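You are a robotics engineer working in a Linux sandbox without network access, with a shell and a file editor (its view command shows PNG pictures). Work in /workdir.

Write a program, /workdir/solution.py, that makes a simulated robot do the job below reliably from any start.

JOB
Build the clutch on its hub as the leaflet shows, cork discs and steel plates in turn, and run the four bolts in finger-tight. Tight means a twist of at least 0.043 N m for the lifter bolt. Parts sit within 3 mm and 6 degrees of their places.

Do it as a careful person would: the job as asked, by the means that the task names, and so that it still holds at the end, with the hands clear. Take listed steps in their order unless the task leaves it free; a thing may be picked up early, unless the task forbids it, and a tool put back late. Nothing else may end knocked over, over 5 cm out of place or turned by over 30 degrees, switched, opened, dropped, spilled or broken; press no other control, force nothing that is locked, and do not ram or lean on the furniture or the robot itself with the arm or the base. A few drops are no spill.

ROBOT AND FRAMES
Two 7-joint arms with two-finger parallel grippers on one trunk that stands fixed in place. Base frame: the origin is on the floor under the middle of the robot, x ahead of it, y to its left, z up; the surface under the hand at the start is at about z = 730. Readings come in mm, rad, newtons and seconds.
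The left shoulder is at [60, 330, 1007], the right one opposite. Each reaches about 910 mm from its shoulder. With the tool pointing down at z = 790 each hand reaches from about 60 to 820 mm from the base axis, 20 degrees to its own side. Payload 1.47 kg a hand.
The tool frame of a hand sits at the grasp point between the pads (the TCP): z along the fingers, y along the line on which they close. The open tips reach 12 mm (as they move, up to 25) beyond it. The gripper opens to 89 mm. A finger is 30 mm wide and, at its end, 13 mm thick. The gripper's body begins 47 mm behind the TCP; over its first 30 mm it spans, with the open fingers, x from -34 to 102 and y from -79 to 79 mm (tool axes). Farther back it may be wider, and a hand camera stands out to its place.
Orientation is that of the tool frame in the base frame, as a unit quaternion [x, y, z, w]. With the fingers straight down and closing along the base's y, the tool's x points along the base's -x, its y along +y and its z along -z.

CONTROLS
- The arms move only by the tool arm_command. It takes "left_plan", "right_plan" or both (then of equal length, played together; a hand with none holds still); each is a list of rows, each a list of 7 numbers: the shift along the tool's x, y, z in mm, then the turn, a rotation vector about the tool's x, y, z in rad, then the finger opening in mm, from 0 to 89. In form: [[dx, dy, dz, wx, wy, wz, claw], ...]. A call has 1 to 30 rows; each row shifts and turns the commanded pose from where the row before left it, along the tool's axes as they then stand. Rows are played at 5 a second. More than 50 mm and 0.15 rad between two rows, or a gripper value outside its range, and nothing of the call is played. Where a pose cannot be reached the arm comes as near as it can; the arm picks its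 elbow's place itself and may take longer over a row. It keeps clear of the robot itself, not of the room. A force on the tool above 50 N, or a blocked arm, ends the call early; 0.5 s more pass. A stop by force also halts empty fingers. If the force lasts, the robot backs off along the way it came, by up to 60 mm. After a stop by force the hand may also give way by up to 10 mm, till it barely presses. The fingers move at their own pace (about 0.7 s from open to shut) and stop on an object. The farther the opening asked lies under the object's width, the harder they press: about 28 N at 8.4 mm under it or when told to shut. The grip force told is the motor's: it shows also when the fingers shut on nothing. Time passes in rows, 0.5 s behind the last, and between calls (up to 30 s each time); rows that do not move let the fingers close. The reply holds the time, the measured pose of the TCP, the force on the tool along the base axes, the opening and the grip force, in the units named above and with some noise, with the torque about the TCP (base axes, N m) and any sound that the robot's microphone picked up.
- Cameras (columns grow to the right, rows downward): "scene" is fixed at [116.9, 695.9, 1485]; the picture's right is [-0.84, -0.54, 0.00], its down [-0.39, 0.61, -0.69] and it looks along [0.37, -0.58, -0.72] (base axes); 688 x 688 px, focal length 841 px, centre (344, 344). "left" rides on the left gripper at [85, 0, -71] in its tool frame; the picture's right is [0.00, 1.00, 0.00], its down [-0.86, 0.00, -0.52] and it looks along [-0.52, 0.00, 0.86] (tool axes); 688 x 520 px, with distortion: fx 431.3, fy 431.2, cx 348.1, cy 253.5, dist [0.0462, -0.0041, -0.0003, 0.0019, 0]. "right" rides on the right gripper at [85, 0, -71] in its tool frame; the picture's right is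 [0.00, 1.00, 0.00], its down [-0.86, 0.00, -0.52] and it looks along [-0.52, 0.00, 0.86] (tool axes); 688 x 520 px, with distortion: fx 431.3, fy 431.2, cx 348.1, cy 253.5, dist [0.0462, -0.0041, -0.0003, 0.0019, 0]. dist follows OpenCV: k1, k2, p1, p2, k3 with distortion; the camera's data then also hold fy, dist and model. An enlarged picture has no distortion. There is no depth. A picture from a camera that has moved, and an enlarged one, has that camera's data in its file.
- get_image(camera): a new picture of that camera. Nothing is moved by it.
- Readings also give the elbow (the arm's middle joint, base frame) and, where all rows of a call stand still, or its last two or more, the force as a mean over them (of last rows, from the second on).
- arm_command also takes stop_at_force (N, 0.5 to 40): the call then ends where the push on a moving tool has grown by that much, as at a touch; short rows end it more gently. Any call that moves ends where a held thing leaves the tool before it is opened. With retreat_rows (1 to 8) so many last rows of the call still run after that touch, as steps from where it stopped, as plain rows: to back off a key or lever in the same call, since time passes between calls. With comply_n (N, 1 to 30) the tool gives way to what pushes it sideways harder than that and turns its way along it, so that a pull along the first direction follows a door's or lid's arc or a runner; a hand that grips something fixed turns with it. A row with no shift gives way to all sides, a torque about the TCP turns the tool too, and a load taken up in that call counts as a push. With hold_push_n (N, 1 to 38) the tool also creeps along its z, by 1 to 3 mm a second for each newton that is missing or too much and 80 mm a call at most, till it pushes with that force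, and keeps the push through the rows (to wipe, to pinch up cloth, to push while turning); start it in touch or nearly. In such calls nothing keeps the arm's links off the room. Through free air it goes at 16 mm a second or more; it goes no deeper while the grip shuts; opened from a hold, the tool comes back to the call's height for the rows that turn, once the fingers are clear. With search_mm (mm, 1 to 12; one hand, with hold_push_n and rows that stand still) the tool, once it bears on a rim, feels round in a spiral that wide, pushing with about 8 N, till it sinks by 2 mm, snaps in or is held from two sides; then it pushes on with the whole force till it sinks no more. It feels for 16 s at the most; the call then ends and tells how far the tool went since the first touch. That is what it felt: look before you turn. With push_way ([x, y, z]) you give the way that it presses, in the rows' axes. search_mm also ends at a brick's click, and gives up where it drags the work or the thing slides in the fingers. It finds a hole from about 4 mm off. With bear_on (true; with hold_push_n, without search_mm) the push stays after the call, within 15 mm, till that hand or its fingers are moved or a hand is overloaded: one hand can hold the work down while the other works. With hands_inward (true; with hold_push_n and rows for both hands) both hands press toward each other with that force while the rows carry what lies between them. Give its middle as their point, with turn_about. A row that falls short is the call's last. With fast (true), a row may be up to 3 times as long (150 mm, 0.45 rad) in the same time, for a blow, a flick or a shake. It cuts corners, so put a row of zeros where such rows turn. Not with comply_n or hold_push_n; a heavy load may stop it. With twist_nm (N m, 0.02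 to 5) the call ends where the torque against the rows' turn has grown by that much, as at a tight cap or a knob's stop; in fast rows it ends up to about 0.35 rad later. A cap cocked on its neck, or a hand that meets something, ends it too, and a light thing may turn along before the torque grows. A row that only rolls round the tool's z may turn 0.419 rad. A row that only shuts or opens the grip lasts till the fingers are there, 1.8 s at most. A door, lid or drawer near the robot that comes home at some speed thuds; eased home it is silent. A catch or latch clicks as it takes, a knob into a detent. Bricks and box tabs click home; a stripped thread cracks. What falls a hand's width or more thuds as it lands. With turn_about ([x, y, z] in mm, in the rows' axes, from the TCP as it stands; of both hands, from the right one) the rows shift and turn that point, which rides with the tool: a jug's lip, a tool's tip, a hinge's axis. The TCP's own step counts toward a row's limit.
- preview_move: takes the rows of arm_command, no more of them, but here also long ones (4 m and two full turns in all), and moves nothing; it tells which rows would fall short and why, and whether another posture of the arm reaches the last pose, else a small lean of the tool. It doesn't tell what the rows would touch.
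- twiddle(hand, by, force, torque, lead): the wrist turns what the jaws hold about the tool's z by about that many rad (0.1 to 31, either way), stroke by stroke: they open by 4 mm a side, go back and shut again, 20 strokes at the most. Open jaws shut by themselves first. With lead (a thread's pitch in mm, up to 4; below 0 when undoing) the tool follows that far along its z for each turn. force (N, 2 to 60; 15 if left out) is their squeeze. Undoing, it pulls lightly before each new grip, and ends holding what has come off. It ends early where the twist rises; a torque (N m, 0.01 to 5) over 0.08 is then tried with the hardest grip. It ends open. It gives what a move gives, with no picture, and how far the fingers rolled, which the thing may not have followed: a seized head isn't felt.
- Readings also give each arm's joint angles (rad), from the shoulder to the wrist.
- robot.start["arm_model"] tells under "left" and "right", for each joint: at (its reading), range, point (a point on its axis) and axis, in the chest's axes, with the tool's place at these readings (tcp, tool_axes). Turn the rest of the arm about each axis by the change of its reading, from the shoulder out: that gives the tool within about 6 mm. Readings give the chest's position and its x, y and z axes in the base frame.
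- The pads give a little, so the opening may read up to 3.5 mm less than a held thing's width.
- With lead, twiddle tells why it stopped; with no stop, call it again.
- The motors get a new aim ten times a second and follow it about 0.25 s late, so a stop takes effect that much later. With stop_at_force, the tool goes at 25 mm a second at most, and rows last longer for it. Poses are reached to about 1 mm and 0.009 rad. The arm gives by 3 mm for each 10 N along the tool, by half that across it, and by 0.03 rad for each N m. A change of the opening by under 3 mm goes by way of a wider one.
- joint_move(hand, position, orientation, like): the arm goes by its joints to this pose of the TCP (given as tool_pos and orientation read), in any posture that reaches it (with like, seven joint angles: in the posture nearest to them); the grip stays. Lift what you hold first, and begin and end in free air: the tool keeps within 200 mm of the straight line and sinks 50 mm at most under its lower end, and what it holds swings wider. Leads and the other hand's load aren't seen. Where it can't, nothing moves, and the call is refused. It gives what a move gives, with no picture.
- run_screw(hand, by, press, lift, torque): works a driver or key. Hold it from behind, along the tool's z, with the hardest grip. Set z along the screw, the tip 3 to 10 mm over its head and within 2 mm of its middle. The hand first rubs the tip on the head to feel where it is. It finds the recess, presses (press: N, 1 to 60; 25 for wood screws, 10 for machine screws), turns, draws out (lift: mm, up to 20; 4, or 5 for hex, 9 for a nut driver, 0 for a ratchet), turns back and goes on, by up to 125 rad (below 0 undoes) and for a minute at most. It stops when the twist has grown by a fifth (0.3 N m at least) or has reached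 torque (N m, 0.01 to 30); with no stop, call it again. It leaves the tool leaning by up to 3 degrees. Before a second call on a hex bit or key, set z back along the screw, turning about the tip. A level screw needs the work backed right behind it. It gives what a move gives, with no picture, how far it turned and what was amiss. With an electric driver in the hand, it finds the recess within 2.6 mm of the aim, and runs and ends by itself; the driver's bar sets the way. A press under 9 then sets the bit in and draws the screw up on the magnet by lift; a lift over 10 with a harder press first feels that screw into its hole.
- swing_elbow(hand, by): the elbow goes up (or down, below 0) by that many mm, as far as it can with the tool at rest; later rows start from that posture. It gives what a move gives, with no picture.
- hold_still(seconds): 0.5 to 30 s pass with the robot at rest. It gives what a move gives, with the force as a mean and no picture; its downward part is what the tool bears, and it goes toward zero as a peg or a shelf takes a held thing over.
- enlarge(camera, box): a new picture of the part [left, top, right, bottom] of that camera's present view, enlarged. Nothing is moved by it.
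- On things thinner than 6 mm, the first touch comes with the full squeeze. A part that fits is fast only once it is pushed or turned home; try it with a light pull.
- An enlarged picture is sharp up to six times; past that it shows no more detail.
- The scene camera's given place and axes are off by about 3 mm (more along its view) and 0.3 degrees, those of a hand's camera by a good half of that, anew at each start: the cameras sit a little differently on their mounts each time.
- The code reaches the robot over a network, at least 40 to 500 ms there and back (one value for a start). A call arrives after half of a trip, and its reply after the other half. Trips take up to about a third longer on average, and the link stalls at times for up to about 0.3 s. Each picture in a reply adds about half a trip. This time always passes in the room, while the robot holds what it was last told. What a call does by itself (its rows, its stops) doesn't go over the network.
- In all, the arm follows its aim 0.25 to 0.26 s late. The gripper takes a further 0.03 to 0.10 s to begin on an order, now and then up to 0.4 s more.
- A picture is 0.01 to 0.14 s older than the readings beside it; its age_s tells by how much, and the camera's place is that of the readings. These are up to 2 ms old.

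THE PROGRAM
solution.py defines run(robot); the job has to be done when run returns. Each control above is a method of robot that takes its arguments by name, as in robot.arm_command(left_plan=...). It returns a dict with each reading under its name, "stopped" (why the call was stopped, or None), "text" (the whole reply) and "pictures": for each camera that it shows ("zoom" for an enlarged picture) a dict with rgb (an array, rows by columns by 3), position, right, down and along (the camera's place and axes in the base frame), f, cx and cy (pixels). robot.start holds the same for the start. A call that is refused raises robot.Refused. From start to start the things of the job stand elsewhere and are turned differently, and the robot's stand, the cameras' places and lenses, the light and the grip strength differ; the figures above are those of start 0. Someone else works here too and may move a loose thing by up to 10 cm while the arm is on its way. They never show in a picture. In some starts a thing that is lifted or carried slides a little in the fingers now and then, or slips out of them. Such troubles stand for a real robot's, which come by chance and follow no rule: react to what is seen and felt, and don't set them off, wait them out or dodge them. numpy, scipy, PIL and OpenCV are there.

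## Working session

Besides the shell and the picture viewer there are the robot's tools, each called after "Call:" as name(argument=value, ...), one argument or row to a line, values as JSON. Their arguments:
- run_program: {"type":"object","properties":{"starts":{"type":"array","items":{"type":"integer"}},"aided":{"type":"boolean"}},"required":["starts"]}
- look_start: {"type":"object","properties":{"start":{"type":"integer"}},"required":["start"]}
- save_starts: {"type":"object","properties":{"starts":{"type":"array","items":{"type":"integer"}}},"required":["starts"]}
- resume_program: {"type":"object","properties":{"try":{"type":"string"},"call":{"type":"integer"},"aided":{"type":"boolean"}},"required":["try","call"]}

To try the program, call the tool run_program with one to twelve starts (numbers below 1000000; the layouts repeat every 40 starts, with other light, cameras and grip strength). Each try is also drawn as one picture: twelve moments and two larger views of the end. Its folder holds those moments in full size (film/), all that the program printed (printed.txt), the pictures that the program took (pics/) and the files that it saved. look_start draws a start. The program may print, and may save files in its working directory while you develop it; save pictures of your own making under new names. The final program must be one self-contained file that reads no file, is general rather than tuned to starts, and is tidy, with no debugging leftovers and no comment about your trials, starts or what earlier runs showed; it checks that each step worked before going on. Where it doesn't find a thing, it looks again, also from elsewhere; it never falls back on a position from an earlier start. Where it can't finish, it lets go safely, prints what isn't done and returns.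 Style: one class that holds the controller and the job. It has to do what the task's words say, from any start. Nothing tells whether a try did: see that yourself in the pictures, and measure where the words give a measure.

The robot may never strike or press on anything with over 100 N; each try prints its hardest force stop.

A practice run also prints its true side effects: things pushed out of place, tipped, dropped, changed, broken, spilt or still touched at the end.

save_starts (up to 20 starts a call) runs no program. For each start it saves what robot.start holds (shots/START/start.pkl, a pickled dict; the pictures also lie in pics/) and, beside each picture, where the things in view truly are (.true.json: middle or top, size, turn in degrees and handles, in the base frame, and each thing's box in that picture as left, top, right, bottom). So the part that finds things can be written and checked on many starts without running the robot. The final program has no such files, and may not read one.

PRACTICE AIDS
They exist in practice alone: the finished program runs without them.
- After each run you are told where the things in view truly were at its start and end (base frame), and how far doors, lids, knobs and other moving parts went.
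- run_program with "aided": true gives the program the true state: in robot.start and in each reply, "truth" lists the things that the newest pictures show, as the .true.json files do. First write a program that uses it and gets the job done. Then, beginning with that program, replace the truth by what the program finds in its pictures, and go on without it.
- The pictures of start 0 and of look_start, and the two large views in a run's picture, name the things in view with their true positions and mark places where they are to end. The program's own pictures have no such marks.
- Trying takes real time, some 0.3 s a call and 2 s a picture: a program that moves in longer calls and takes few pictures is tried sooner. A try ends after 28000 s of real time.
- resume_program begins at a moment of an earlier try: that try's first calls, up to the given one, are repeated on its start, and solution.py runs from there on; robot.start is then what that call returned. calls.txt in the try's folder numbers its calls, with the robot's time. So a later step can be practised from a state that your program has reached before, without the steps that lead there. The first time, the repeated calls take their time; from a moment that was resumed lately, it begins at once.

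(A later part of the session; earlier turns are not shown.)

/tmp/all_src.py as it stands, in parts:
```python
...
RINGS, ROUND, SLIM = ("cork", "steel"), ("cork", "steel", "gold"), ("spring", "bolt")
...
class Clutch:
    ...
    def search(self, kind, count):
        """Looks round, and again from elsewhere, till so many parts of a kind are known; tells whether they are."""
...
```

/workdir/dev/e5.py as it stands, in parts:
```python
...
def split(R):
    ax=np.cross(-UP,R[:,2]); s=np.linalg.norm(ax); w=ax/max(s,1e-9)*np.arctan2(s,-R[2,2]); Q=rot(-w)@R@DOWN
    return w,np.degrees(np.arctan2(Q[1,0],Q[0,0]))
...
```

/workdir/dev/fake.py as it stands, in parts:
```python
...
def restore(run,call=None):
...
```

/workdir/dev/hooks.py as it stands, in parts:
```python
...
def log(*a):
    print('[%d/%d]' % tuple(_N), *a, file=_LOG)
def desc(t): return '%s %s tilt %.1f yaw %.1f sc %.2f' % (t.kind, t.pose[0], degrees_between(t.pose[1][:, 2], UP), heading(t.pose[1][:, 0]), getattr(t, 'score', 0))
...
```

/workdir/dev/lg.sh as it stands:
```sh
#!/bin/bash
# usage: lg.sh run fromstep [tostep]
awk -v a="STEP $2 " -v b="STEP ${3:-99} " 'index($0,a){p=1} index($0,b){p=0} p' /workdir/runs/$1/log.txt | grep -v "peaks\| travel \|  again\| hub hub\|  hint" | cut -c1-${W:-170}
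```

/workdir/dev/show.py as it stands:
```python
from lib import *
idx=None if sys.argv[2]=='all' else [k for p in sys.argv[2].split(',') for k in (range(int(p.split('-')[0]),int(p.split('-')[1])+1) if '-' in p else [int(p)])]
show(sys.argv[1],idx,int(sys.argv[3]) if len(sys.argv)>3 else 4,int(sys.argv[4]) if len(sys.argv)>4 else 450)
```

View /workdir/view/a.png

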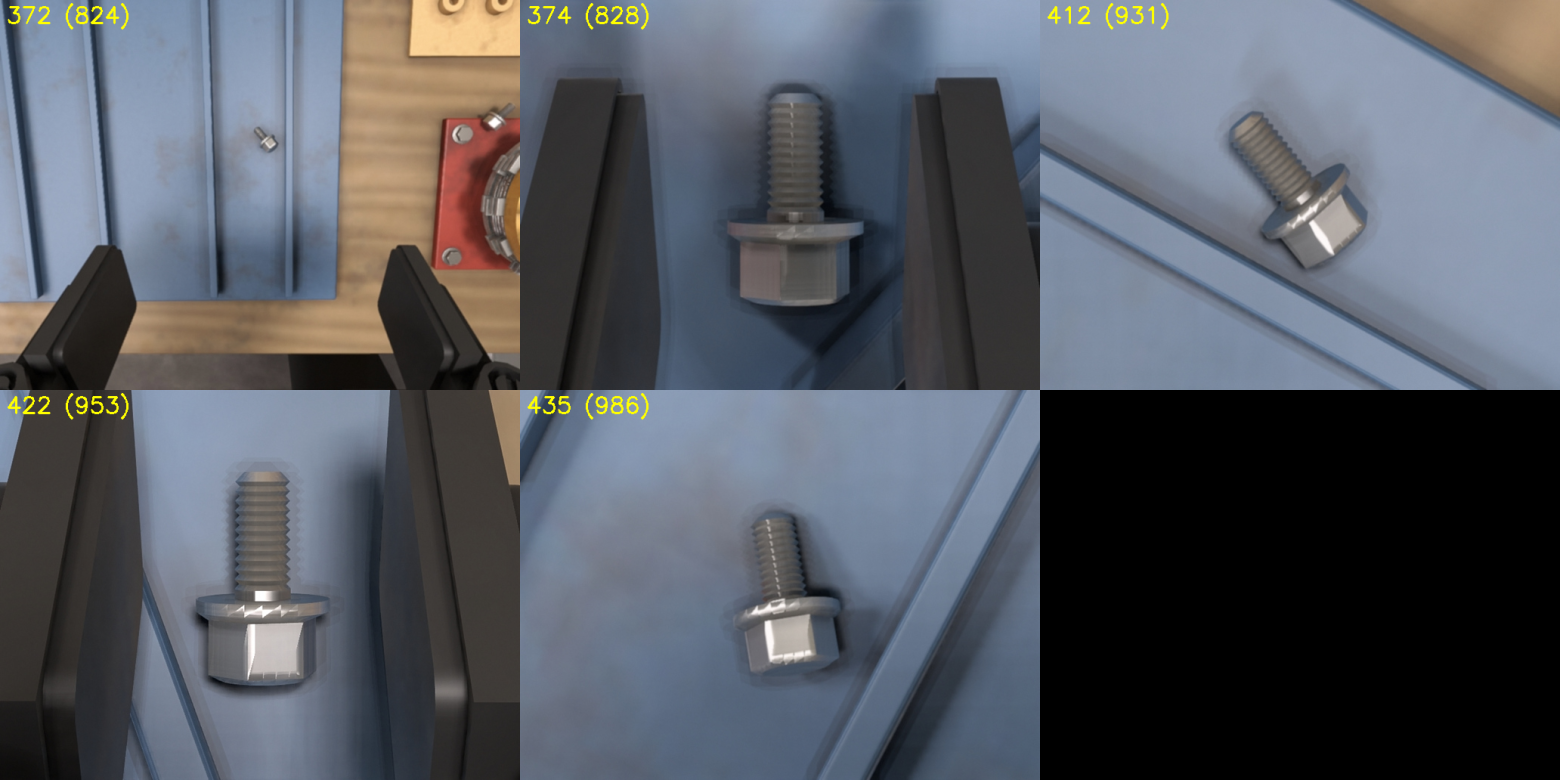

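```bash
cd /workdir/dev; W=190 ./lg.sh 068_start129 0 | grep -E "star|STEP 1[23]" | head -40 | cut -c1-190; timeout 100 python3 show.py 068_start129 338,341,345 3 520
```

```text
[278/144] SHOVE right star [ 552.09 -445.39  734.15] tilt 9.9 yaw 33.3 sc 0.84 rel [ 122.47 -420.97   -0.06] way [ 0.87 -0.5   0.  ] 22.0 slope 60 bite 8 cost 3.1 blockers [('steel', [154.0,
[303/152] GONE star [ 552.6  -445.05  735.16] tilt 9.9 yaw 33.4 sc 0.84
[307/156] NEW star [ 565.95 -448.5   733.79] tilt 10.3 yaw 16.1 sc 0.83
[312/160] SHOVE right star [ 565.03 -447.87  734.41] tilt 10.5 yaw 16.0 sc 0.83 rel [ 135.49 -423.48    0.19] way [ 0.87 -0.5   0.  ] 22.0 slope 60 bite 8 cost 3.1 blockers [('steel', [171.0
[755/337] STEP 12 star 1205.1 cpu 213 wall 1505 {'joint_move': 209.1, 'arm_command': 373.3, 'enlarge': 459.9, 'hold_still': 45.7}
[758/339] GONE star [ 564.77 -448.31  734.71] tilt 10.5 yaw 16.1 sc 0.83
[759/340] NEW star [ 557.11 -470.26  730.11] tilt 0.3 yaw 9.4 sc 0.89
[762/342] SHOVE right star [ 557.73 -470.33  730.38] tilt 0.3 yaw 9.4 sc 0.89 rel [ 128.08 -445.24   -3.77] way [ 0.87 -0.5   0.  ] 22.0 slope 60 bite 8 cost 1.4 blockers []
[778/346] SHOVE right star [ 571.44 -475.94  730.34] tilt 0.9 yaw 10.7 sc 0.89 rel [ 141.79 -450.91   -3.81] way [ 0.94 -0.34  0.  ] 22.0 slope 60 bite 8 cost 1.4 blockers []
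[790/348] GONE star [ 587.42 -481.75  730.34] tilt 0.9 yaw 10.7 sc 0.89
[791/349] NEW star [ 578.35 -475.54  729.94] tilt 0.4 yaw -5.6 sc 0.84
[794/351] SHOVE right star [ 578.33 -474.85  729.52] tilt 0.4 yaw -5.5 sc 0.84 rel [ 148.66 -449.74   -4.63] way [ 0.5  -0.87  0.  ] 22.0 slope 60 bite 8 cost 1.6 blockers []
[810/353] GONE star [ 586.53 -489.06  729.52] tilt 0.4 yaw -5.5 sc 0.84
[811/354] NEW star [ 578.52 -474.62  729.66] tilt 0.2 yaw -5.7 sc 0.84
[814/356] SHOVE right star [ 577.93 -474.95  730.01] tilt 0.3 yaw -5.7 sc 0.84 rel [ 148.27 -449.86   -4.14] way [ 0.77 -0.64  0.  ] 22.0 slope 60 bite 8 cost 1.7 blockers []
[829/358] GONE star [ 591.8  -486.59  730.01] tilt 0.3 yaw -5.7 sc 0.84
[830/359] NEW star [ 578.78 -474.74  730.21] tilt 0.4 yaw -5.0 sc 0.84
[833/361] SHOVE right star [ 578.94 -474.4   729.54] tilt 0.3 yaw -5.0 sc 0.84 rel [ 149.28 -449.3    -4.61] way [ 0.5  -0.87  0.  ] 22.0 slope 38 bite 10 cost 2.3 blockers []
[848/363] GONE star [ 587.44 -489.12  729.54] tilt 0.3 yaw -5.0 sc 0.84
[849/364] NEW star [ 586.77 -472.25  729.65] tilt 0.4 yaw -3.5 sc 0.86
[852/366] SHOVE right star [ 586.46 -471.41  729.86] tilt 0.3 yaw -3.5 sc 0.86 rel [ 156.79 -446.31   -4.29] way [ 0.98 -0.17  0.  ] 22.0 slope 60 bite 8 cost 1.4 blockers []
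[868/370] SHOVE right star [ 596.09 -472.31  729.81] tilt 0.5 yaw -2.0 sc 0.86 rel [ 166.45 -447.22   -4.34] way [ 0.5  -0.87  0.  ] 22.0 slope 60 bite 10 cost 1.6 blockers []
[884/372] GONE star [ 604.41 -486.71  729.81] tilt 0.5 yaw -2.0 sc 0.86
[885/373] NEW star [ 596.32 -472.06  729.29] tilt 0.2 yaw -2.1 sc 0.84
[888/375] SHOVE right star [ 596.94 -472.65  729.34] tilt 0.4 yaw -2.0 sc 0.84 rel [ 167.29 -447.56   -4.81] way [ 0.87 -0.5   0.  ] 22.0 slope 60 bite 6 cost 2.5 blockers []
[902/377] GONE star [ 611.31 -480.95  729.34] tilt 0.4 yaw -2.0 sc 0.84
[903/378] NEW star [ 596.45 -472.83  730.27] tilt 0.3 yaw -2.0 sc 0.85
[906/380] SHOVE right star [ 596.63 -472.71  729.03] tilt 0.5 yaw -2.0 sc 0.85 rel [ 166.98 -447.61   -5.12] way [ 0.5  -0.87  0.  ] 22.0 slope 45 bite 6 cost 3.1 blockers []
[921/382] GONE star [ 605.13 -487.43  729.03] tilt 0.5 yaw -2.0 sc 0.85
[922/383] NEW star [ 598.97 -472.96  729.4 ] tilt 0.5 yaw -1.2 sc 0.84
[925/385] SHOVE right star [ 598.16 -473.32  729.1 ] tilt 0.5 yaw -1.3 sc 0.84 rel [ 168.51 -448.22   -5.05] way [1. 0. 0.] 22.0 slope 60 bite 8 cost 1.5 blockers []
[942/389] SHOVE right star [ 610.79 -474.19  729.97] tilt 0.5 yaw 0.2 sc 0.84 rel [ 181.14 -449.09   -4.18] way [ 0.94 -0.34  0.  ] 22.0 slope 60 bite 10 cost 1.4 blockers []
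[954/391] GONE star [ 626.77 -480.    729.97] tilt 0.5 yaw 0.2 sc 0.84
[955/392] NEW star [ 618.54 -475.44  729.95] tilt 0.5 yaw -4.3 sc 0.86
[958/394] SHOVE right star [ 618.17 -475.24  729.75] tilt 0.5 yaw -4.3 sc 0.86 rel [ 188.5  -450.12   -4.4 ] way [ 0.5  -0.87  0.  ] 22.0 slope 60 bite 10 cost 1.6 blockers []
[976/396] GONE star [ 627.29 -491.02  729.75] tilt 0.5 yaw -4.3 sc 0.86
[977/397] NEW star [ 618.33 -475.31  729.35] tilt 0.3 yaw -4.1 sc 0.84
[980/399] SHOVE right star [ 617.27 -474.58  730.18] tilt 0.4 yaw -4.3 sc 0.84 rel [ 187.62 -449.49   -3.97] way [ 0.87 -0.5   0.  ] 22.0 slope 60 bite 6 cost 2.5 blockers []
[996/403] SHOVE right star [ 632.9  -475.61  729.44] tilt 0.4 yaw -2.4 sc 0.84 rel [ 203.24 -450.51   -4.71] way [ 0.94 -0.34  0.  ] 22.0 slope 60 bite 8 cost 1.3 blockers []
[1013/407] SHOVE right star [ 642.34 -475.02  729.8 ] tilt 0.4 yaw -5.0 sc 0.84 rel [ 212.68 -449.92   -4.35] way [ 0.87 -0.5   0.  ] 22.0 slope 60 bite 8 cost 1.3 blockers []
```

View /workdir/view/a.png

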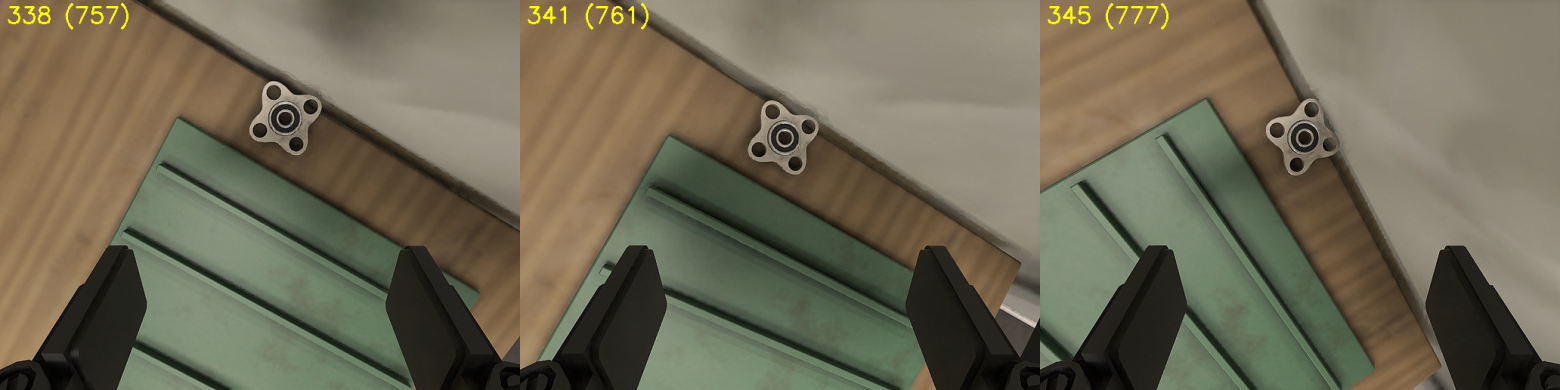

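```bash
cd /workdir/dev; W=220 ./lg.sh 068_start114 0 1 | sed -n 1,26p | cut -c1-220; timeout 100 python3 show.py 068_start114 70,71,72,73,74,75 3 520; grep -n "^GRID\|^CELL\|def ground_in" -A1 ../src/f_hint.py; sed -n '/def ground_in/,/^def [a-z]*_/p' ../src/f_hint.py | head -30
```

```text
[88/68] STEP 0 cork 77.7 cpu 28 wall 210 {'joint_move': 24.9, 'arm_command': 1.0, 'enlarge': 89.0}
[90/68] inspect left [381.95  43.41 736.9 ] 250.0 (90, 75, 62)
[94/72] grip left cork cost 0.5 room 4.5 final at [414.88  75.86 739.  ] tilt 6 below 4.5 width 19.7 clash -3.0 z [ 0.06 -0.08 -1.  ]
[99/74]   close in [-0.19 -0.04  0.01] depth 4.5 of 4.5 aside 0.2 push 0.0
[100/74]   shut 19.5 28.1 [-0.6, 0.2, -0.7]
[103/74] arm_command STOP stopped in row 6 (left hand): the held thing left the tool
[103/74] SOUND thud, thud
[104/74] WEIGHT cork [-0.05, -0.1, -0.11]
[108/74] inspect left [382.64  41.91 738.12] 250.0 (90, 75, 62)
[110/76] GONE cork [382.74  41.79 736.63] tilt 6.0 yaw -15.1 sc 0.73
[113/78] inspect left [382.64  41.91 738.12] 390.0 (90, 75, 62)
[119/83] inspect left [590.5  232.99 746.74] 250.0 (90, 75, 62)
[122/86] grip left cork cost 0.0 room 36.3 final at [616.97 269.98 746.65] tilt 1 below 4.5 width 19.7 clash -6.0 z [-0.    0.01 -1.  ]
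[127/88]   close in [ 0.04  0.99 -0.29] depth 4.8 of 4.5 aside 0.8 push -1.0
[128/88]   shut 19.6 27.7 [0.1, -0.3, 0.4]
[130/88] WEIGHT cork [0.0, -0.03, -0.2]
[131/89]   load sc 0.73 slid [ 0.5   0.7   0.09 -0.13  0.09 -0.55] opening 19.6 27.9
[131/89] turns [(24.2, 55.8), (24.4, 55.8), (25.4, 55.8), (25.9, 55.8)]
[131/89] carry left [478.49 -24.31 830.09]
[134/90]   load sc 0.70 slid [ 0.02 -0.03 -0.14  0.12  0.04  0.13] opening 19.6 27.8
[134/90]   miss [ 1.05  1.35 -2.28 -0.05  0.02 -0.01] hub [-1.   -0.62  2.06] sc 0.62 F [-0.4, -0.3, 0.7]
[136/91]   load sc 0.70 slid [ 0.07 -0.09 -0.08 -0.04  0.08 -0.03] opening 19.6 28.0
[136/91]   miss [ 0.65 -0.06 -1.97 -0.16  0.04 -0.03] hub [-0.85 -0.79  2.59] sc 0.54 F [-0.1, -0.3, -0.9]
[141/92] RESULT cork [428.9  -27.11 766.8 ] tilt 0.1 yaw -60.7 sc 0.68 [ 0.68 -0.74 26.57] for [ 0.   0.  25.8] hub 0.67
6:CELL = 2.0
7:GRID = np.moveaxis(np.mgrid[150:1000:CELL, -760:620:CELL], 0, -1)
8-PART_LEVEL = TABLE + 13
--
69:def ground_in(plan, things):
70-    """For each cell the height of the bench, a board or a rib; ribs show as thin light lines."""
def ground_in(plan, things):
    """For each cell the height of the bench, a board or a rib; ribs show as thin light lines."""
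    bare = plan.shown & ~explained_by(plan, things, 3)
    painted, wooden = (cv2.GaussianBlur(np.float32(mask & bare), (0, 0), 2)
                       for mask in (plan.yellow | plan.green | plan.blue | plan.navy, plan.wood))
    board = painted > wooden
    lines = cv2.morphologyEx(np.where(bare, plan.light, plan.light.max()), cv2.MORPH_TOPHAT, disc(4)) * bare
    lines = np.uint8(lines > np.where(cv2.erode(np.uint8(board), disc(4)), 0.06, 0.16))
    _, labels, sizes, _ = cv2.connectedComponentsWithStats(lines)
    ribs = cv2.dilate(lines * (sizes[labels, cv2.CC_STAT_AREA] > 5), disc(2)) > 0
    return np.select([ribs, board], [RIB_TOP, BOARD_TOP], TABLE)


def on_circles(values, radii, width, waves=0):
```

View /workdir/view/a.png

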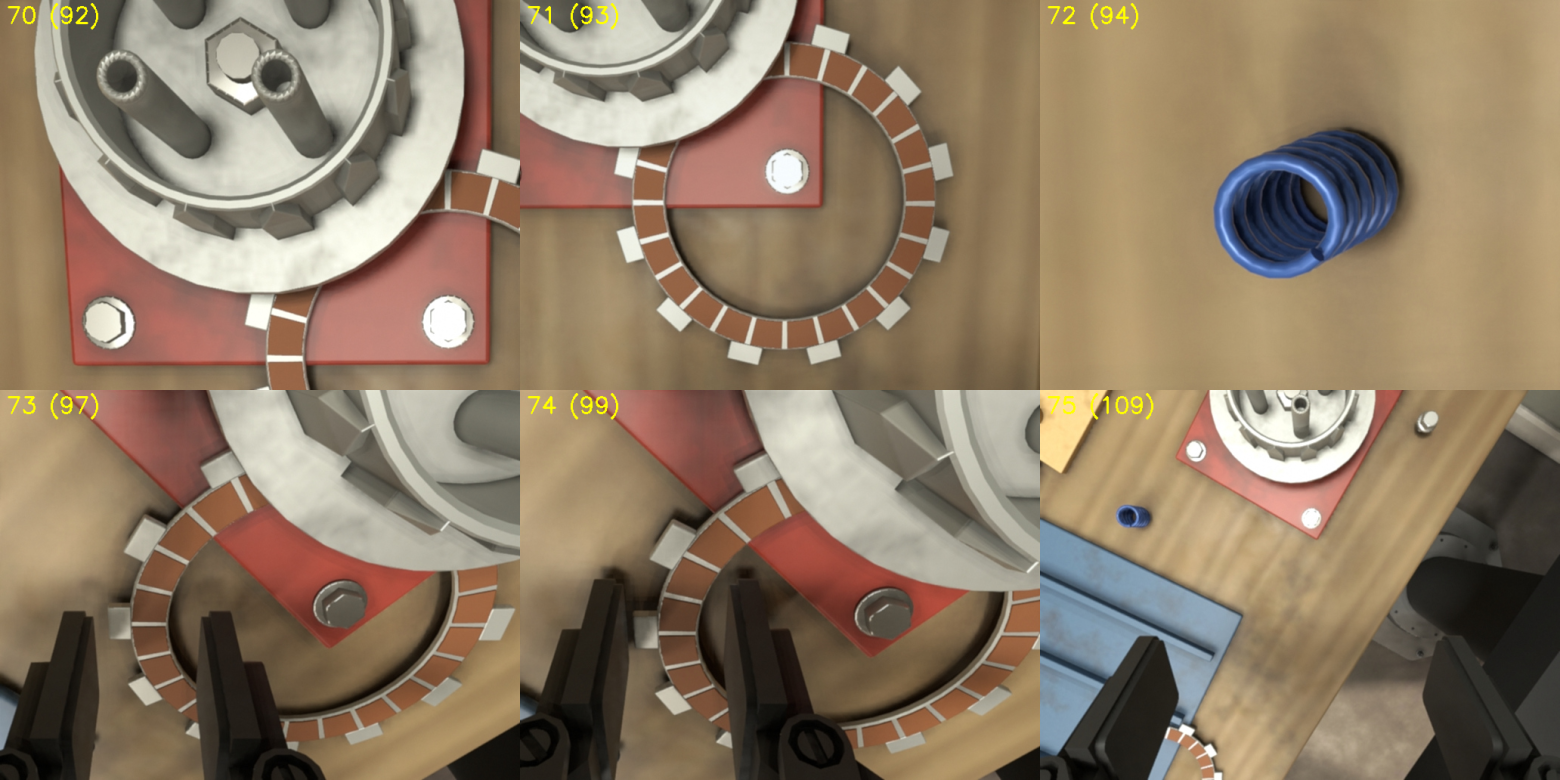

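```bash
cd /workdir; sed -n '99,106p' runs/068_start114/calls.txt | cut -c1-260; grep -h -E "SOUND|left the tool" runs/0[5-6]*/log.txt | cut -c1-100 | sed 's/\[[0-9/]*\] //; s/row [0-9]*//' | sort | uniq -c | sort -rn | head; grep -l "left the tool" runs/0[5-6]*/log.txt | tr '\n' ' '
```

```text
99 91.0 s enlarge
100 92.8 s arm_command
101 94.2 s arm_command
102 96.3 s arm_command
103 97.9 s arm_command
104 106.5 s hold_still
105 107.8 s arm_command
106 108.7 s arm_command
     31 arm_command STOP stopped in  (left hand): the held thing left the tool
     23 arm_command STOP stopped in  (right hand): the held thing left the tool
     10 SOUND thud
      5 joint_move STOP stopped (right hand): the held thing left the tool
      4 joint_move STOP stopped (left hand): the held thing left the tool
      3 SOUND thud, thud
runs/055_start22/log.txt runs/055_start9/log.txt runs/056_start22/log.txt runs/056_start9/log.txt runs/057_start13/log.txt runs/057_start6/log.txt runs/057_start9/log.txt runs/058_start45/log.txt runs/058_start50/log.txt runs/060_start42/log.txt runs/060_start52/log.txt runs/060_start60/log.txt runs/064_start121/log.txt runs/064_start122/log.txt runs/064_start124/log.txt runs/064_start126/log.txt runs/064_start128/log.txt runs/064_start134/log.txt runs/064_start142/log.txt runs/064_start149/log.txt runs/065_start189/log.txt runs/065_start70/log.txt runs/065_start72/log.txt runs/065_start74/log.txt runs/065_start78/log.txt runs/065_start79/log.txt runs/067_start147/log.txt runs/067_start41/log.txt runs/067_start50/log.txt runs/068_start113/log.txt runs/068_start114/log.txt runs/068_start131/log.txt runs/068_start135/log.txt runs/068_start138/log.txt runs/068_start227/log.txt 
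```

```bash
cd /workdir; for r in $(grep -l "left the tool" runs/06[0-9]*/log.txt runs/05[5-9]*/log.txt); do echo "== $r"; grep -B4 -A3 "left the tool" $r | grep -E "grip |carry|left the tool|SOUND|LOST|WEIGHT|shut" | cut -c1-140 | head -14; done 2>/dev/null | head -110
```

```text
== runs/060_start42/log.txt
[174/106]   shut 14.0 24.1 [0.4, -0.9, 0.3]
[176/107] carry right [530.31  18.83 830.49]
[177/107] arm_command STOP stopped in row 8 (right hand): the held thing left the tool
[177/107] LOST steel [ 463.52 -189.77  853.82] rel [ -66.24 -164.53  115.82]
== runs/060_start52/log.txt
[182/112]   shut 17.1 20.3 [-0.2, -0.3, 0.8]
[183/112] arm_command STOP stopped in row 6 (left hand): the held thing left the tool
[494/237]   shut 46.9 26.9 [-0.3, 0.4, 0.0]
[496/238] carry left [ 480.3  -175.14  849.52]
[497/238] arm_command STOP stopped in row 10 (left hand): the held thing left the tool
[497/238] LOST star [487.73 -97.31 845.38] rel [  7.85  77.62 107.38]
[531/256]   shut 58.6 26.5 [0.1, -0.7, 0.3]
[533/257] carry right [ 483.24 -177.96  850.48]
[534/257] arm_command STOP stopped in row 10 (right hand): the held thing left the tool
[534/257] SOUND thud
[534/257] LOST star [ 486.75 -118.64  847.  ] rel [  6.87  56.29 109.  ]
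== runs/060_start60/log.txt
[153/98]   shut 14.2 23.9 [0.0, 0.2, -0.2]
[154/98] arm_command STOP stopped in row 6 (right hand): the held thing left the tool
== runs/064_start121/log.txt
[181/123] arm_command STOP stopped in row 2 (left hand): the held thing left the tool
[181/123]   shut 11.9 0.0 [0.9, 0.4, 1.3]
[837/400] arm_command STOP stopped in row 2 (left hand): the held thing left the tool
[837/400]   shut 0.0 20.6 [0.5, 1.0, -0.5]
[1144/523] arm_command STOP stopped in row 19 (left hand): the held thing left the tool
== runs/064_start122/log.txt
[136/94]   shut 13.6 21.1 [-0.1, 0.3, -0.3]
[138/95] carry right [529.03  19.27 830.49]
[139/95] arm_command STOP stopped in row 13 (right hand): the held thing left the tool
[139/95] LOST steel [527.63 -23.98 837.38] rel [-2.28  1.05 99.38]
[155/100]   shut 19.6 27.7 [-0.3, 0.5, -0.5]
[157/101] carry left [530.07 -72.46 830.22]
[158/101] arm_command STOP stopped in row 10 (left hand): the held thing left the tool
[158/101] LOST cork [560.13 212.42 849.68] rel [ 30.22 237.45 111.68]
== runs/064_start124/log.txt
[117/91]   shut 19.6 22.0 [0.2, -0.6, 0.0]
[118/91] arm_command STOP stopped in row 6 (left hand): the held thing left the tool
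[642/296]   shut 10.1 28.1 [-0.1, -0.2, -0.4]
[644/297] carry left [444.45 -42.48 872.77]
[645/297] arm_command STOP stopped in row 19 (left hand): the held thing left the tool
[645/297] SOUND thud
[645/297] LOST bolt [449.5  -36.57 844.04] rel [ 19.48 -11.42 106.04]
== runs/064_start126/log.txt
[134/100]   shut 19.7 17.3 [-0.4, 0.0, 0.3]
[136/101] carry left [577.23 -25.45 830.24]
[137/101] arm_command STOP stopped in row 8 (left hand): the held thing left the tool
[137/101] LOST cork [465.19 105.49 850.23] rel [-64.51 130.24 112.23]
== runs/064_start128/log.txt
[1042/464] arm_command STOP stopped in row 13 (right hand): the held thing left the tool
== runs/064_start134/log.txt
[180/115]   shut 19.7 21.0 [-0.4, 0.1, 0.2]
[182/116] carry left [ 429.7  -172.22  830.15]
[183/116] arm_command STOP stopped in row 8 (left hand): the held thing left the tool
[183/116] SOUND thud
[183/116] LOST cork [490.52  85.63 848.72] rel [ 60.48 210.4  110.72]
[255/147]   shut 19.7 20.6 [0.1, -0.2, -0.7]
[257/148] carry left [ 430.16 -172.16  830.33]
[258/148] arm_command STOP stopped in row 9 (left hand): the held thing left the tool
[258/148] LOST cork [450.08 180.3  849.07] rel [ 20.03 305.07 111.07]
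[718/348]   shut 58.7 20.3 [-0.3, 0.7, 1.6]
[719/348] arm_command STOP stopped in row 6 (right hand): the held thing left the tool
== runs/064_start142/log.txt
[280/157]   shut 14.1 16.4 [-0.3, 0.3, 0.5]
[282/158] carry right [424.18 -73.76 830.28]
[283/158] arm_command STOP stopped in row 9 (right hand): the held thing left the tool
[283/158] LOST steel [ 431.42 -245.18  846.08] rel [  51.33 -170.24  108.08]
[304/169]   shut 11.0 16.8 [0.0, -0.9, -0.5]
[306/170] carry right [ 365.79 -118.22  833.84]
[307/170] arm_command STOP stopped in row 8 (right hand): the held thing left the tool
[307/170] LOST steel [ 445.96 -279.2   849.83] rel [  65.87 -204.26  111.83]
[641/301]   shut 10.1 28.3 [-0.4, 0.1, 0.4]
[643/302] carry left [393.5  -62.04 872.03]
[644/302] arm_command STOP stopped in row 7 (left hand): the held thing left the tool
[644/302] LOST bolt [352.49 -13.91 847.08] rel [-27.6   61.03 109.08]
== runs/064_start149/log.txt
[227/131] arm_command STOP stopped in row 2 (left hand): the held thing left the tool
[227/131]   shut 3.1 0.1 [-0.1, 0.7, 1.9]
[247/140] arm_command STOP stopped in row 2 (right hand): the held thing left the tool
[247/140]   shut 7.3 0.0 [-0.9, 0.6, 0.9]
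== runs/065_start189/log.txt
[463/226]   shut 15.5 16.0 [0.6, 0.6, -0.3]
[465/227] carry right [344.45 -44.32 864.14]
[466/227] arm_command STOP stopped in row 8 (right hand): the held thing left the tool
[466/227] SOUND thud
[466/227] LOST spring [ 526.44 -185.28  845.93] rel [ 196.55 -160.21  107.93]
== runs/065_start70/log.txt
[137/94]   shut 13.7 16.5 [0.1, -0.5, 1.7]
[139/95] carry right [336.27 -25.25 830.43]
[140/95] arm_command STOP stopped in row 7 (right hand): the held thing left the tool
[140/95] LOST steel [ 487.12 -270.94  850.79] rel [ 106.78 -246.08  112.79]
[391/187]   shut 23.5 23.5 [0.4, 0.0, 0.7]
[393/188] carry right [416.12  -4.29 862.7 ]
[394/188] arm_command STOP stopped in row 8 (right hand): the held thing left the tool
[394/188] LOST gold [ 471.62 -195.2   845.76] rel [  91.28 -170.34  107.76]
== runs/065_start72/log.txt
[133/97]   shut 19.8 19.0 [0.2, 0.0, -0.5]
[135/98] carry left [529.98 -77.9  830.18]
[136/98] arm_command STOP stopped in row 8 (left hand): the held thing left the tool
[136/98] LOST cork [495.66  20.43 849.91] rel [-34.46 145.49 111.91]
== runs/065_start74/log.txt
[102/76]   shut 19.6 18.3 [-0.5, 0.3, 0.1]
[105/76] arm_command STOP stopped in row 6 (left hand): the held thing left the tool
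[170/105]   shut 19.7 20.3 [0.2, -0.3, 0.4]
[172/106] carry left [477.43 -24.67 830.61]
[173/106] arm_command STOP stopped in row 12 (left hand): the held thing left the tool
[173/106] LOST cork [514.29 121.15 847.73] rel [ 84.41 145.85 109.73]
== runs/065_start78/log.txt
[151/103]   shut 14.2 19.1 [-0.5, 0.6, -0.2]
[153/104] carry right [374.42 -25.66 830.3 ]
```

```bash
cd /workdir/dev; W=200 ./lg.sh 068_start227 0 | grep -E "LOOSE.*(steel|cork)|STEP|grip .* steel|DRAGGED|shut|WEIGHT|close in|NEW steel|GONE steel" | head -64 | cut -c1-180
```

```text
[93/72] STEP 0 cork 76.2 cpu 24 wall 201 {'joint_move': 24.4, 'arm_command': 1.1, 'enlarge': 92.7}
[103/78]   close in [-0.17  0.19  0.67] depth 3.8 of 4.5 aside 0.2 push 1.0
[104/78]   shut 19.4 28.2 [0.3, 0.3, -0.3]
[106/78] WEIGHT cork [0.06, 0.1, -0.22]
[117/82] STEP 1 steel 110.6 cpu 27 wall 240 {'joint_move': 26.7, 'arm_command': 12.2, 'enlarge': 104.9, 'hold_still': 4.4}
[123/86] grip right steel cost 8.3 room -0.1 final at [ 488.99 -347.77  737.01] tilt 9 below 0.5 width 13.8 clash -1.8 z [ 0.15  0.   -0.99]
[130/88]   close in [ 0.94 -0.4  -0.23] depth 0.9 of 0.5 aside 0.0 push 3.0
[131/88]   shut 6.4 0.1 [-1.1, 0.0, 4.6]
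[139/92] grip right steel cost 8.2 room 0.5 final at [ 488.55 -263.31  737.87] tilt 9 below 0.5 width 13.8 clash -0.8 z [ 0.15  0.01 -0.99]
[146/94]   close in [ 0.14 -0.16  0.37] depth 0.2 of 0.5 aside 0.2 push 1.1
[150/95]   close in [ 0.97 -0.03  0.07] depth 0.6 of 0.5 aside 0.6 push 1.8
[151/95]   shut 5.7 0.0 [-0.2, 0.8, 2.2]
[159/99] grip right steel cost 7.7 room -0.2 final at [ 533.76 -332.53  744.25] tilt 9 below 0.5 width 13.8 clash -4.1 z [ 0.15  0.   -0.99]
[172/105] grip right steel cost 8.1 room -0.1 final at [ 512.18 -339.81  740.3 ] tilt 9 below 0.5 width 13.8 clash -1.3 z [ 0.15  0.   -0.99]
[178/107]   close in [ 0.6  -0.57 -0.08] depth 0.7 of 0.5 aside 0.6 push 2.4
[179/107]   shut 4.0 0.6 [-1.6, -0.7, 6.7]
[185/107] DRAGGED steel [ 511.16 -327.57  739.44] tilt 8.4 yaw 4.2 sc 0.76 [ 0.07 -1.   -0.  ]
[191/111] NEW steel [ 509.38 -300.55  739.11] tilt 8.7 yaw 6.1 sc 0.81
[191/111] grip right steel cost 7.4 room -0.2 final at [ 552.68 -295.92  746.76] tilt 9 below 0.5 width 13.8 clash -0.3 z [ 0.15  0.   -0.99]
[198/113]   close in [ 1.14  1.42 -0.46] depth 1.1 of 0.5 aside 1.2 push 2.3
[199/113]   shut 5.7 0.1 [-1.1, -0.2, 3.6]
[209/118] GONE steel [ 509.72 -299.14  740.8 ] tilt 7.1 yaw 5.7 sc 0.81
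[210/119] NEW steel [ 520.74 -297.77  741.8 ] tilt 7.8 yaw 4.1 sc 0.79
[216/124] grip right steel cost 7.1 room 0.1 final at [ 557.26 -273.39  748.32] tilt 8 below 0.5 width 13.8 clash -8.5 z [ 0.14  0.02 -0.99]
[223/126]   close in [-0.93 -0.47 -1.57] depth 1.9 of 0.5 aside 1.2 push 2.9
[224/126]   shut 6.0 0.1 [-0.4, 0.1, 1.6]
[233/131] GONE steel [ 520.77 -296.23  743.61] tilt 6.4 yaw 4.5 sc 0.79
[234/132] NEW steel [ 531.01 -298.75  741.82] tilt 7.7 yaw -15.8 sc 0.80
[240/137] grip right steel cost 7.3 room -0.1 final at [ 542.88 -256.53  745.32] tilt 8 below 0.5 width 13.8 clash -2.2 z [ 0.14  0.01 -0.99]
[246/139]   close in [-0.29  0.54  0.19] depth 0.3 of 0.5 aside 0.5 push 5.1
[247/139]   shut 5.3 0.0 [-1.6, 0.5, 5.7]
[256/144] grip right steel cost 7.5 room 0.0 final at [ 536.53 -348.13  743.93] tilt 8 below 0.5 width 13.8 clash -4.5 z [ 0.14 -0.02 -0.99]
[271/151] grip right steel cost 8.0 room 0.4 final at [ 486.17 -290.72  737.74] tilt 7 below 0.5 width 13.8 clash -1.7 z [ 0.13  0.01 -0.99]
[277/153]   close in [0.38 0.57 0.2 ] depth 0.4 of 0.5 aside 0.2 push 2.7
[278/153]   shut 5.1 0.0 [-2.0, -0.7, 5.0]
[287/158] grip right steel cost 8.1 room 0.3 final at [ 503.12 -336.31  738.77] tilt 8 below 0.5 width 13.8 clash -1.9 z [ 0.15 -0.   -0.99]
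[294/160]   close in [ 0.63 -1.48  3.01] depth -2.4 of 0.5 aside 0.3 push 4.1
[299/160] DRAGGED steel [ 512.48 -327.76  739.43] tilt 8.4 yaw -16.4 sc 0.80 [-0.71 -0.69 -0.11]
[305/164] GONE steel [ 512.48 -327.76  739.43] tilt 8.4 yaw -16.4 sc 0.80
[309/167] grip right steel cost 12.8 room 1.3 final at [ 584.76 -326.64  749.05] tilt 8 below 0.5 width 11.0 clash -11.6 z [ 0.2   0.5  -0.84]
[322/172] grip right steel cost 7.0 room -0.2 final at [ 583.53 -314.84  749.45] tilt 8 below 0.5 width 13.8 clash -7.4 z [ 0.14  0.   -0.99]
[336/177] grip right steel cost 7.0 room -0.2 final at [ 576.13 -293.95  747.41] tilt 8 below 0.5 width 13.8 clash -7.4 z [ 0.14  0.01 -0.99]
[342/179]   close in [-2.4  -0.09  1.69] depth -1.5 of 0.5 aside 1.8 push 3.7
[348/182] grip right steel cost 11.8 room 0.3 final at [ 504.76 -345.05  738.18] tilt 7 below 0.5 width 13.8 clash -1.5 z [ 0.13 -0.   -0.99]
[354/184]   close in [-0.95 -0.83  1.84] depth -1.4 of 0.5 aside 1.0 push 2.7
[359/184] DRAGGED steel [ 513.83 -336.25  738.82] tilt 10.5 yaw 5.7 sc 0.73 [-0.8  -0.58 -0.15]
[364/187] GONE steel [ 513.83 -336.25  738.82] tilt 10.5 yaw 5.7 sc 0.73
[365/188] NEW steel [ 529.73 -326.49  740.16] tilt 7.8 yaw 6.1 sc 0.82
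[369/191] grip right steel cost 7.3 room 0.3 final at [ 554.46 -313.05  747.14] tilt 8 below 0.5 width 13.8 clash -0.6 z [ 0.14 -0.   -0.99]
[376/193]   close in [ 0.2  -0.01 -0.98] depth 1.5 of 0.5 aside 0.1 push 2.1
[377/193]   shut 7.3 0.0 [-1.0, 0.1, 3.7]
[384/195] GONE steel [ 512.36 -321.26  740.42] tilt 7.2 yaw 11.1 sc 0.76
[386/197] NEW steel [ 511.35 -320.57  736.03] tilt 8.0 yaw -2.0 sc 0.50
[390/200] grip right steel cost 7.0 room -0.0 final at [ 573.27 -343.6   747.16] tilt 8 below 0.5 width 13.8 clash -7.3 z [ 0.14  0.   -0.99]
[403/205] grip right steel cost 7.3 room 0.1 final at [ 559.8  -360.55  745.41] tilt 8 below 0.5 width 13.8 clash -5.6 z [ 0.15  0.01 -0.99]
[415/210] grip right steel cost 7.3 room -0.1 final at [ 554.68 -284.7   745.79] tilt 8 below 0.5 width 13.8 clash -5.9 z [ 0.15  0.01 -0.99]
[422/212]   close in [0.98 1.11 2.66] depth -2.0 of 0.5 aside 1.6 push 5.0
[428/215] grip right steel cost 7.5 room -0.1 final at [ 538.04 -368.09  742.76] tilt 8 below 0.5 width 13.8 clash -4.0 z [ 0.14 -0.   -0.99]
[434/217]   close in [-0.18 -0.04  3.13] depth -2.6 of 0.5 aside 0.0 push 4.0
[439/217] DRAGGED steel [ 537.92 -356.05  740.45] tilt 6.6 yaw 3.1 sc 0.82 [ 0.06 -1.   -0.02]
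[444/220] GONE steel [ 511.76 -320.89  736.64] tilt 8.5 yaw -1.8 sc 0.50
[445/221] NEW steel [ 518.8  -347.51  739.99] tilt 8.7 yaw 12.8 sc 0.74
[445/221] grip right steel cost 7.3 room 0.5 final at [ 560.39 -360.7   747.08] tilt 9 below 0.5 width 13.8 clash -1.1 z [ 0.15  0.02 -0.99]
[457/226] grip right steel cost 7.4 room -0.1 final at [ 549.98 -380.49  745.95] tilt 9 below 0.5 width 13.8 clash -5.8 z [ 0.15  0.02 -0.99]
```

```bash
cd /workdir/dev; timeout 100 python3 - <<'EOF'
from fake import *
c=restore('068_start227',123)
for t in c.loose:
    if t.kind in RINGS: print(desc(t))
import json,glob
for f in sorted(glob.glob('/workdir/shots/27/pics/*.true.json'))[:3]:
    d=json.load(open(f))
    for t in (d if isinstance(d,list) else d.get('things',[])):
        if 'steel' in str(t.get('name')): print(f[-22:],{k:t[k] for k in t if k not in('box',)})
EOF
timeout 100 python3 show.py 068_start227 83,85,87,88,92,112 3 520; sed -n '/def lies_on/,$p' ../src/f_hint.py
```

```text
steel [ 507.18 -308.1   738.37] tilt 8.6 yaw 3.9 sc 0.76
steel [ 518.3  -317.94  738.32] tilt 9.0 yaw -4.2 sc 0.73
cork [676.72 235.01 743.29] tilt 0.7 yaw -4.4 sc 0.78
cork [725.81 357.47 732.21] tilt 4.0 yaw -13.6 sc 0.80
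cork [513.24 309.14 737.35] tilt 7.8 yaw -1.3 sc 0.79
ics/000_left.true.json {'name': 'steel clutch plate', 'centre': [509.0, -308.0, 741.0], 'size': [102.0, 102.0, 2.0], 'yaw': -56.0, 'tilt': 9, 'foot_top_z': [729.0, 753.0]}
ics/000_left.true.json {'name': 'steel clutch plate', 'centre': [515.0, -318.0, 739.0], 'size': [102.0, 102.0, 2.0], 'yaw': -61.0, 'tilt': 9, 'foot_top_z': [727.0, 750.0]}
ics/000_left.true.json {'name': 'steel clutch plate', 'centre': [520.0, -318.0, 741.0], 'size': [102.0, 102.0, 2.0], 'yaw': -154.0, 'tilt': 9, 'foot_top_z': [730.0, 752.0]}
cs/000_right.true.json {'name': 'steel clutch plate', 'centre': [509.0, -308.0, 741.0], 'size': [102.0, 102.0, 2.0], 'yaw': -56.0, 'tilt': 9, 'foot_top_z': [729.0, 753.0]}
cs/000_right.true.json {'name': 'steel clutch plate', 'centre': [515.0, -318.0, 739.0], 'size': [102.0, 102.0, 2.0], 'yaw': -61.0, 'tilt': 9, 'foot_top_z': [727.0, 750.0]}
cs/000_right.true.json {'name': 'steel clutch plate', 'centre': [520.0, -318.0, 741.0], 'size': [102.0, 102.0, 2.0], 'yaw': -154.0, 'tilt': 9, 'foot_top_z': [730.0, 752.0]}
cs/000_scene.true.json {'name': 'steel clutch plate', 'centre': [509.0, -308.0, 741.0], 'size': [102.0, 102.0, 2.0], 'yaw': -56.0, 'tilt': 9, 'foot_top_z': [729.0, 753.0]}
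cs/000_scene.true.json {'name': 'steel clutch plate', 'centre': [515.0, -318.0, 739.0], 'size': [102.0, 102.0, 2.0], 'yaw': -61.0, 'tilt': 9, 'foot_top_z': [727.0, 750.0]}
cs/000_scene.true.json {'name': 'steel clutch plate', 'centre': [520.0, -318.0, 741.0], 'size': [102.0, 102.0, 2.0], 'yaw': -154.0, 'tilt': 9, 'foot_top_z': [730.0, 752.0]}
def lies_on(upper, lower):
    """Whether one thing lies over a part of another."""
    if upper is lower or norm(middle(upper) - middle(lower)) > SHAPES[upper.kind].radius + SHAPES[lower.kind].radius:
        return False
    tops, bottoms = skin(upper), skin(lower)
    first, second = np.nonzero(cdist(tops[:, :2], bottoms[:, :2]) < 1.5)
    return len(first) > 12 and (tops[first, 2] - bottoms[second, 2]).mean() > 0
```

View /workdir/view/a.png

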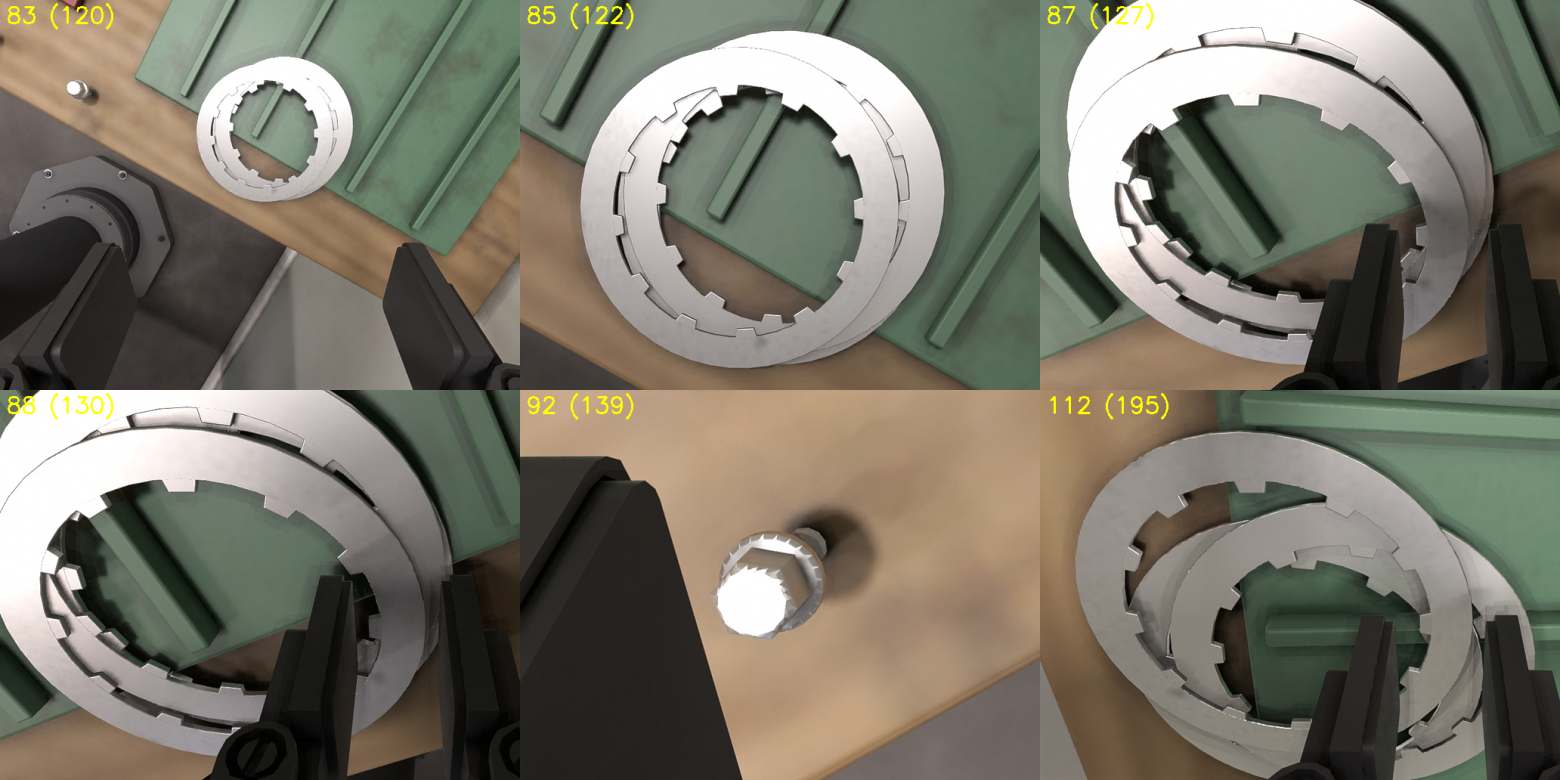

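```bash
cd /workdir; timeout 60 python3 - <<'EOF'
import glob,re,collections
res=collections.defaultdict(list)
for f in sorted(glob.glob('runs/0[56]*/log.txt')):
    L=open(f).read().split('\n')
    for i,l in enumerate(L):
        m=re.search(r'grip \w+ (cork|steel) .* below ([\d.]+) width ([\d.]+) clash (-?[\d.]+)',l)
        if m and float(m[2])<=1.0:
            out='none'
            for k in L[i+1:i+22]:
                if ' grip ' in k: break
                if 'shut' in k and 'STOP' not in k: out='slid' if float(k.split('shut')[1].split()[0])<float(m[3])-2.2 else 'held'
                if 'load sc' in k: out='OK'; break
            res[f.split('/')[1]].append(m[1][0]+':'+out)
for k,v in res.items(): print(k,dict(collections.Counter(v)))
EOF
```

```text
060_start48 {'c:OK': 1}
060_start55 {'s:OK': 1}
063_start87 {'s:none': 2}
064_start127 {'s:none': 2, 's:slid': 2, 's:OK': 1}
064_start128 {'c:OK': 1}
064_start142 {'s:slid': 5, 's:OK': 1, 's:none': 1, 'c:OK': 1}
064_start147 {'s:slid': 6}
064_start149 {'s:none': 3, 's:slid': 3, 's:OK': 2}
065_start187 {'s:slid': 2, 's:none': 1}
065_start189 {'s:none': 1, 's:OK': 1}
065_start65 {'s:none': 6, 's:slid': 10}
065_start73 {'c:OK': 1}
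065_start79 {'s:slid': 3, 's:none': 5}
067_start147 {'s:slid': 5, 's:none': 9, 's:held': 1, 's:OK': 1}
067_start50 {'s:slid': 1}
067_start78 {'c:OK': 1, 'c:held': 1}
068_start105 {'s:none': 2, 's:slid': 3, 's:OK': 1}
068_start129 {'s:OK': 1}
068_start131 {'c:OK': 1}
068_start227 {'s:slid': 10, 's:none': 13}
068_start96 {'s:none': 1}
```

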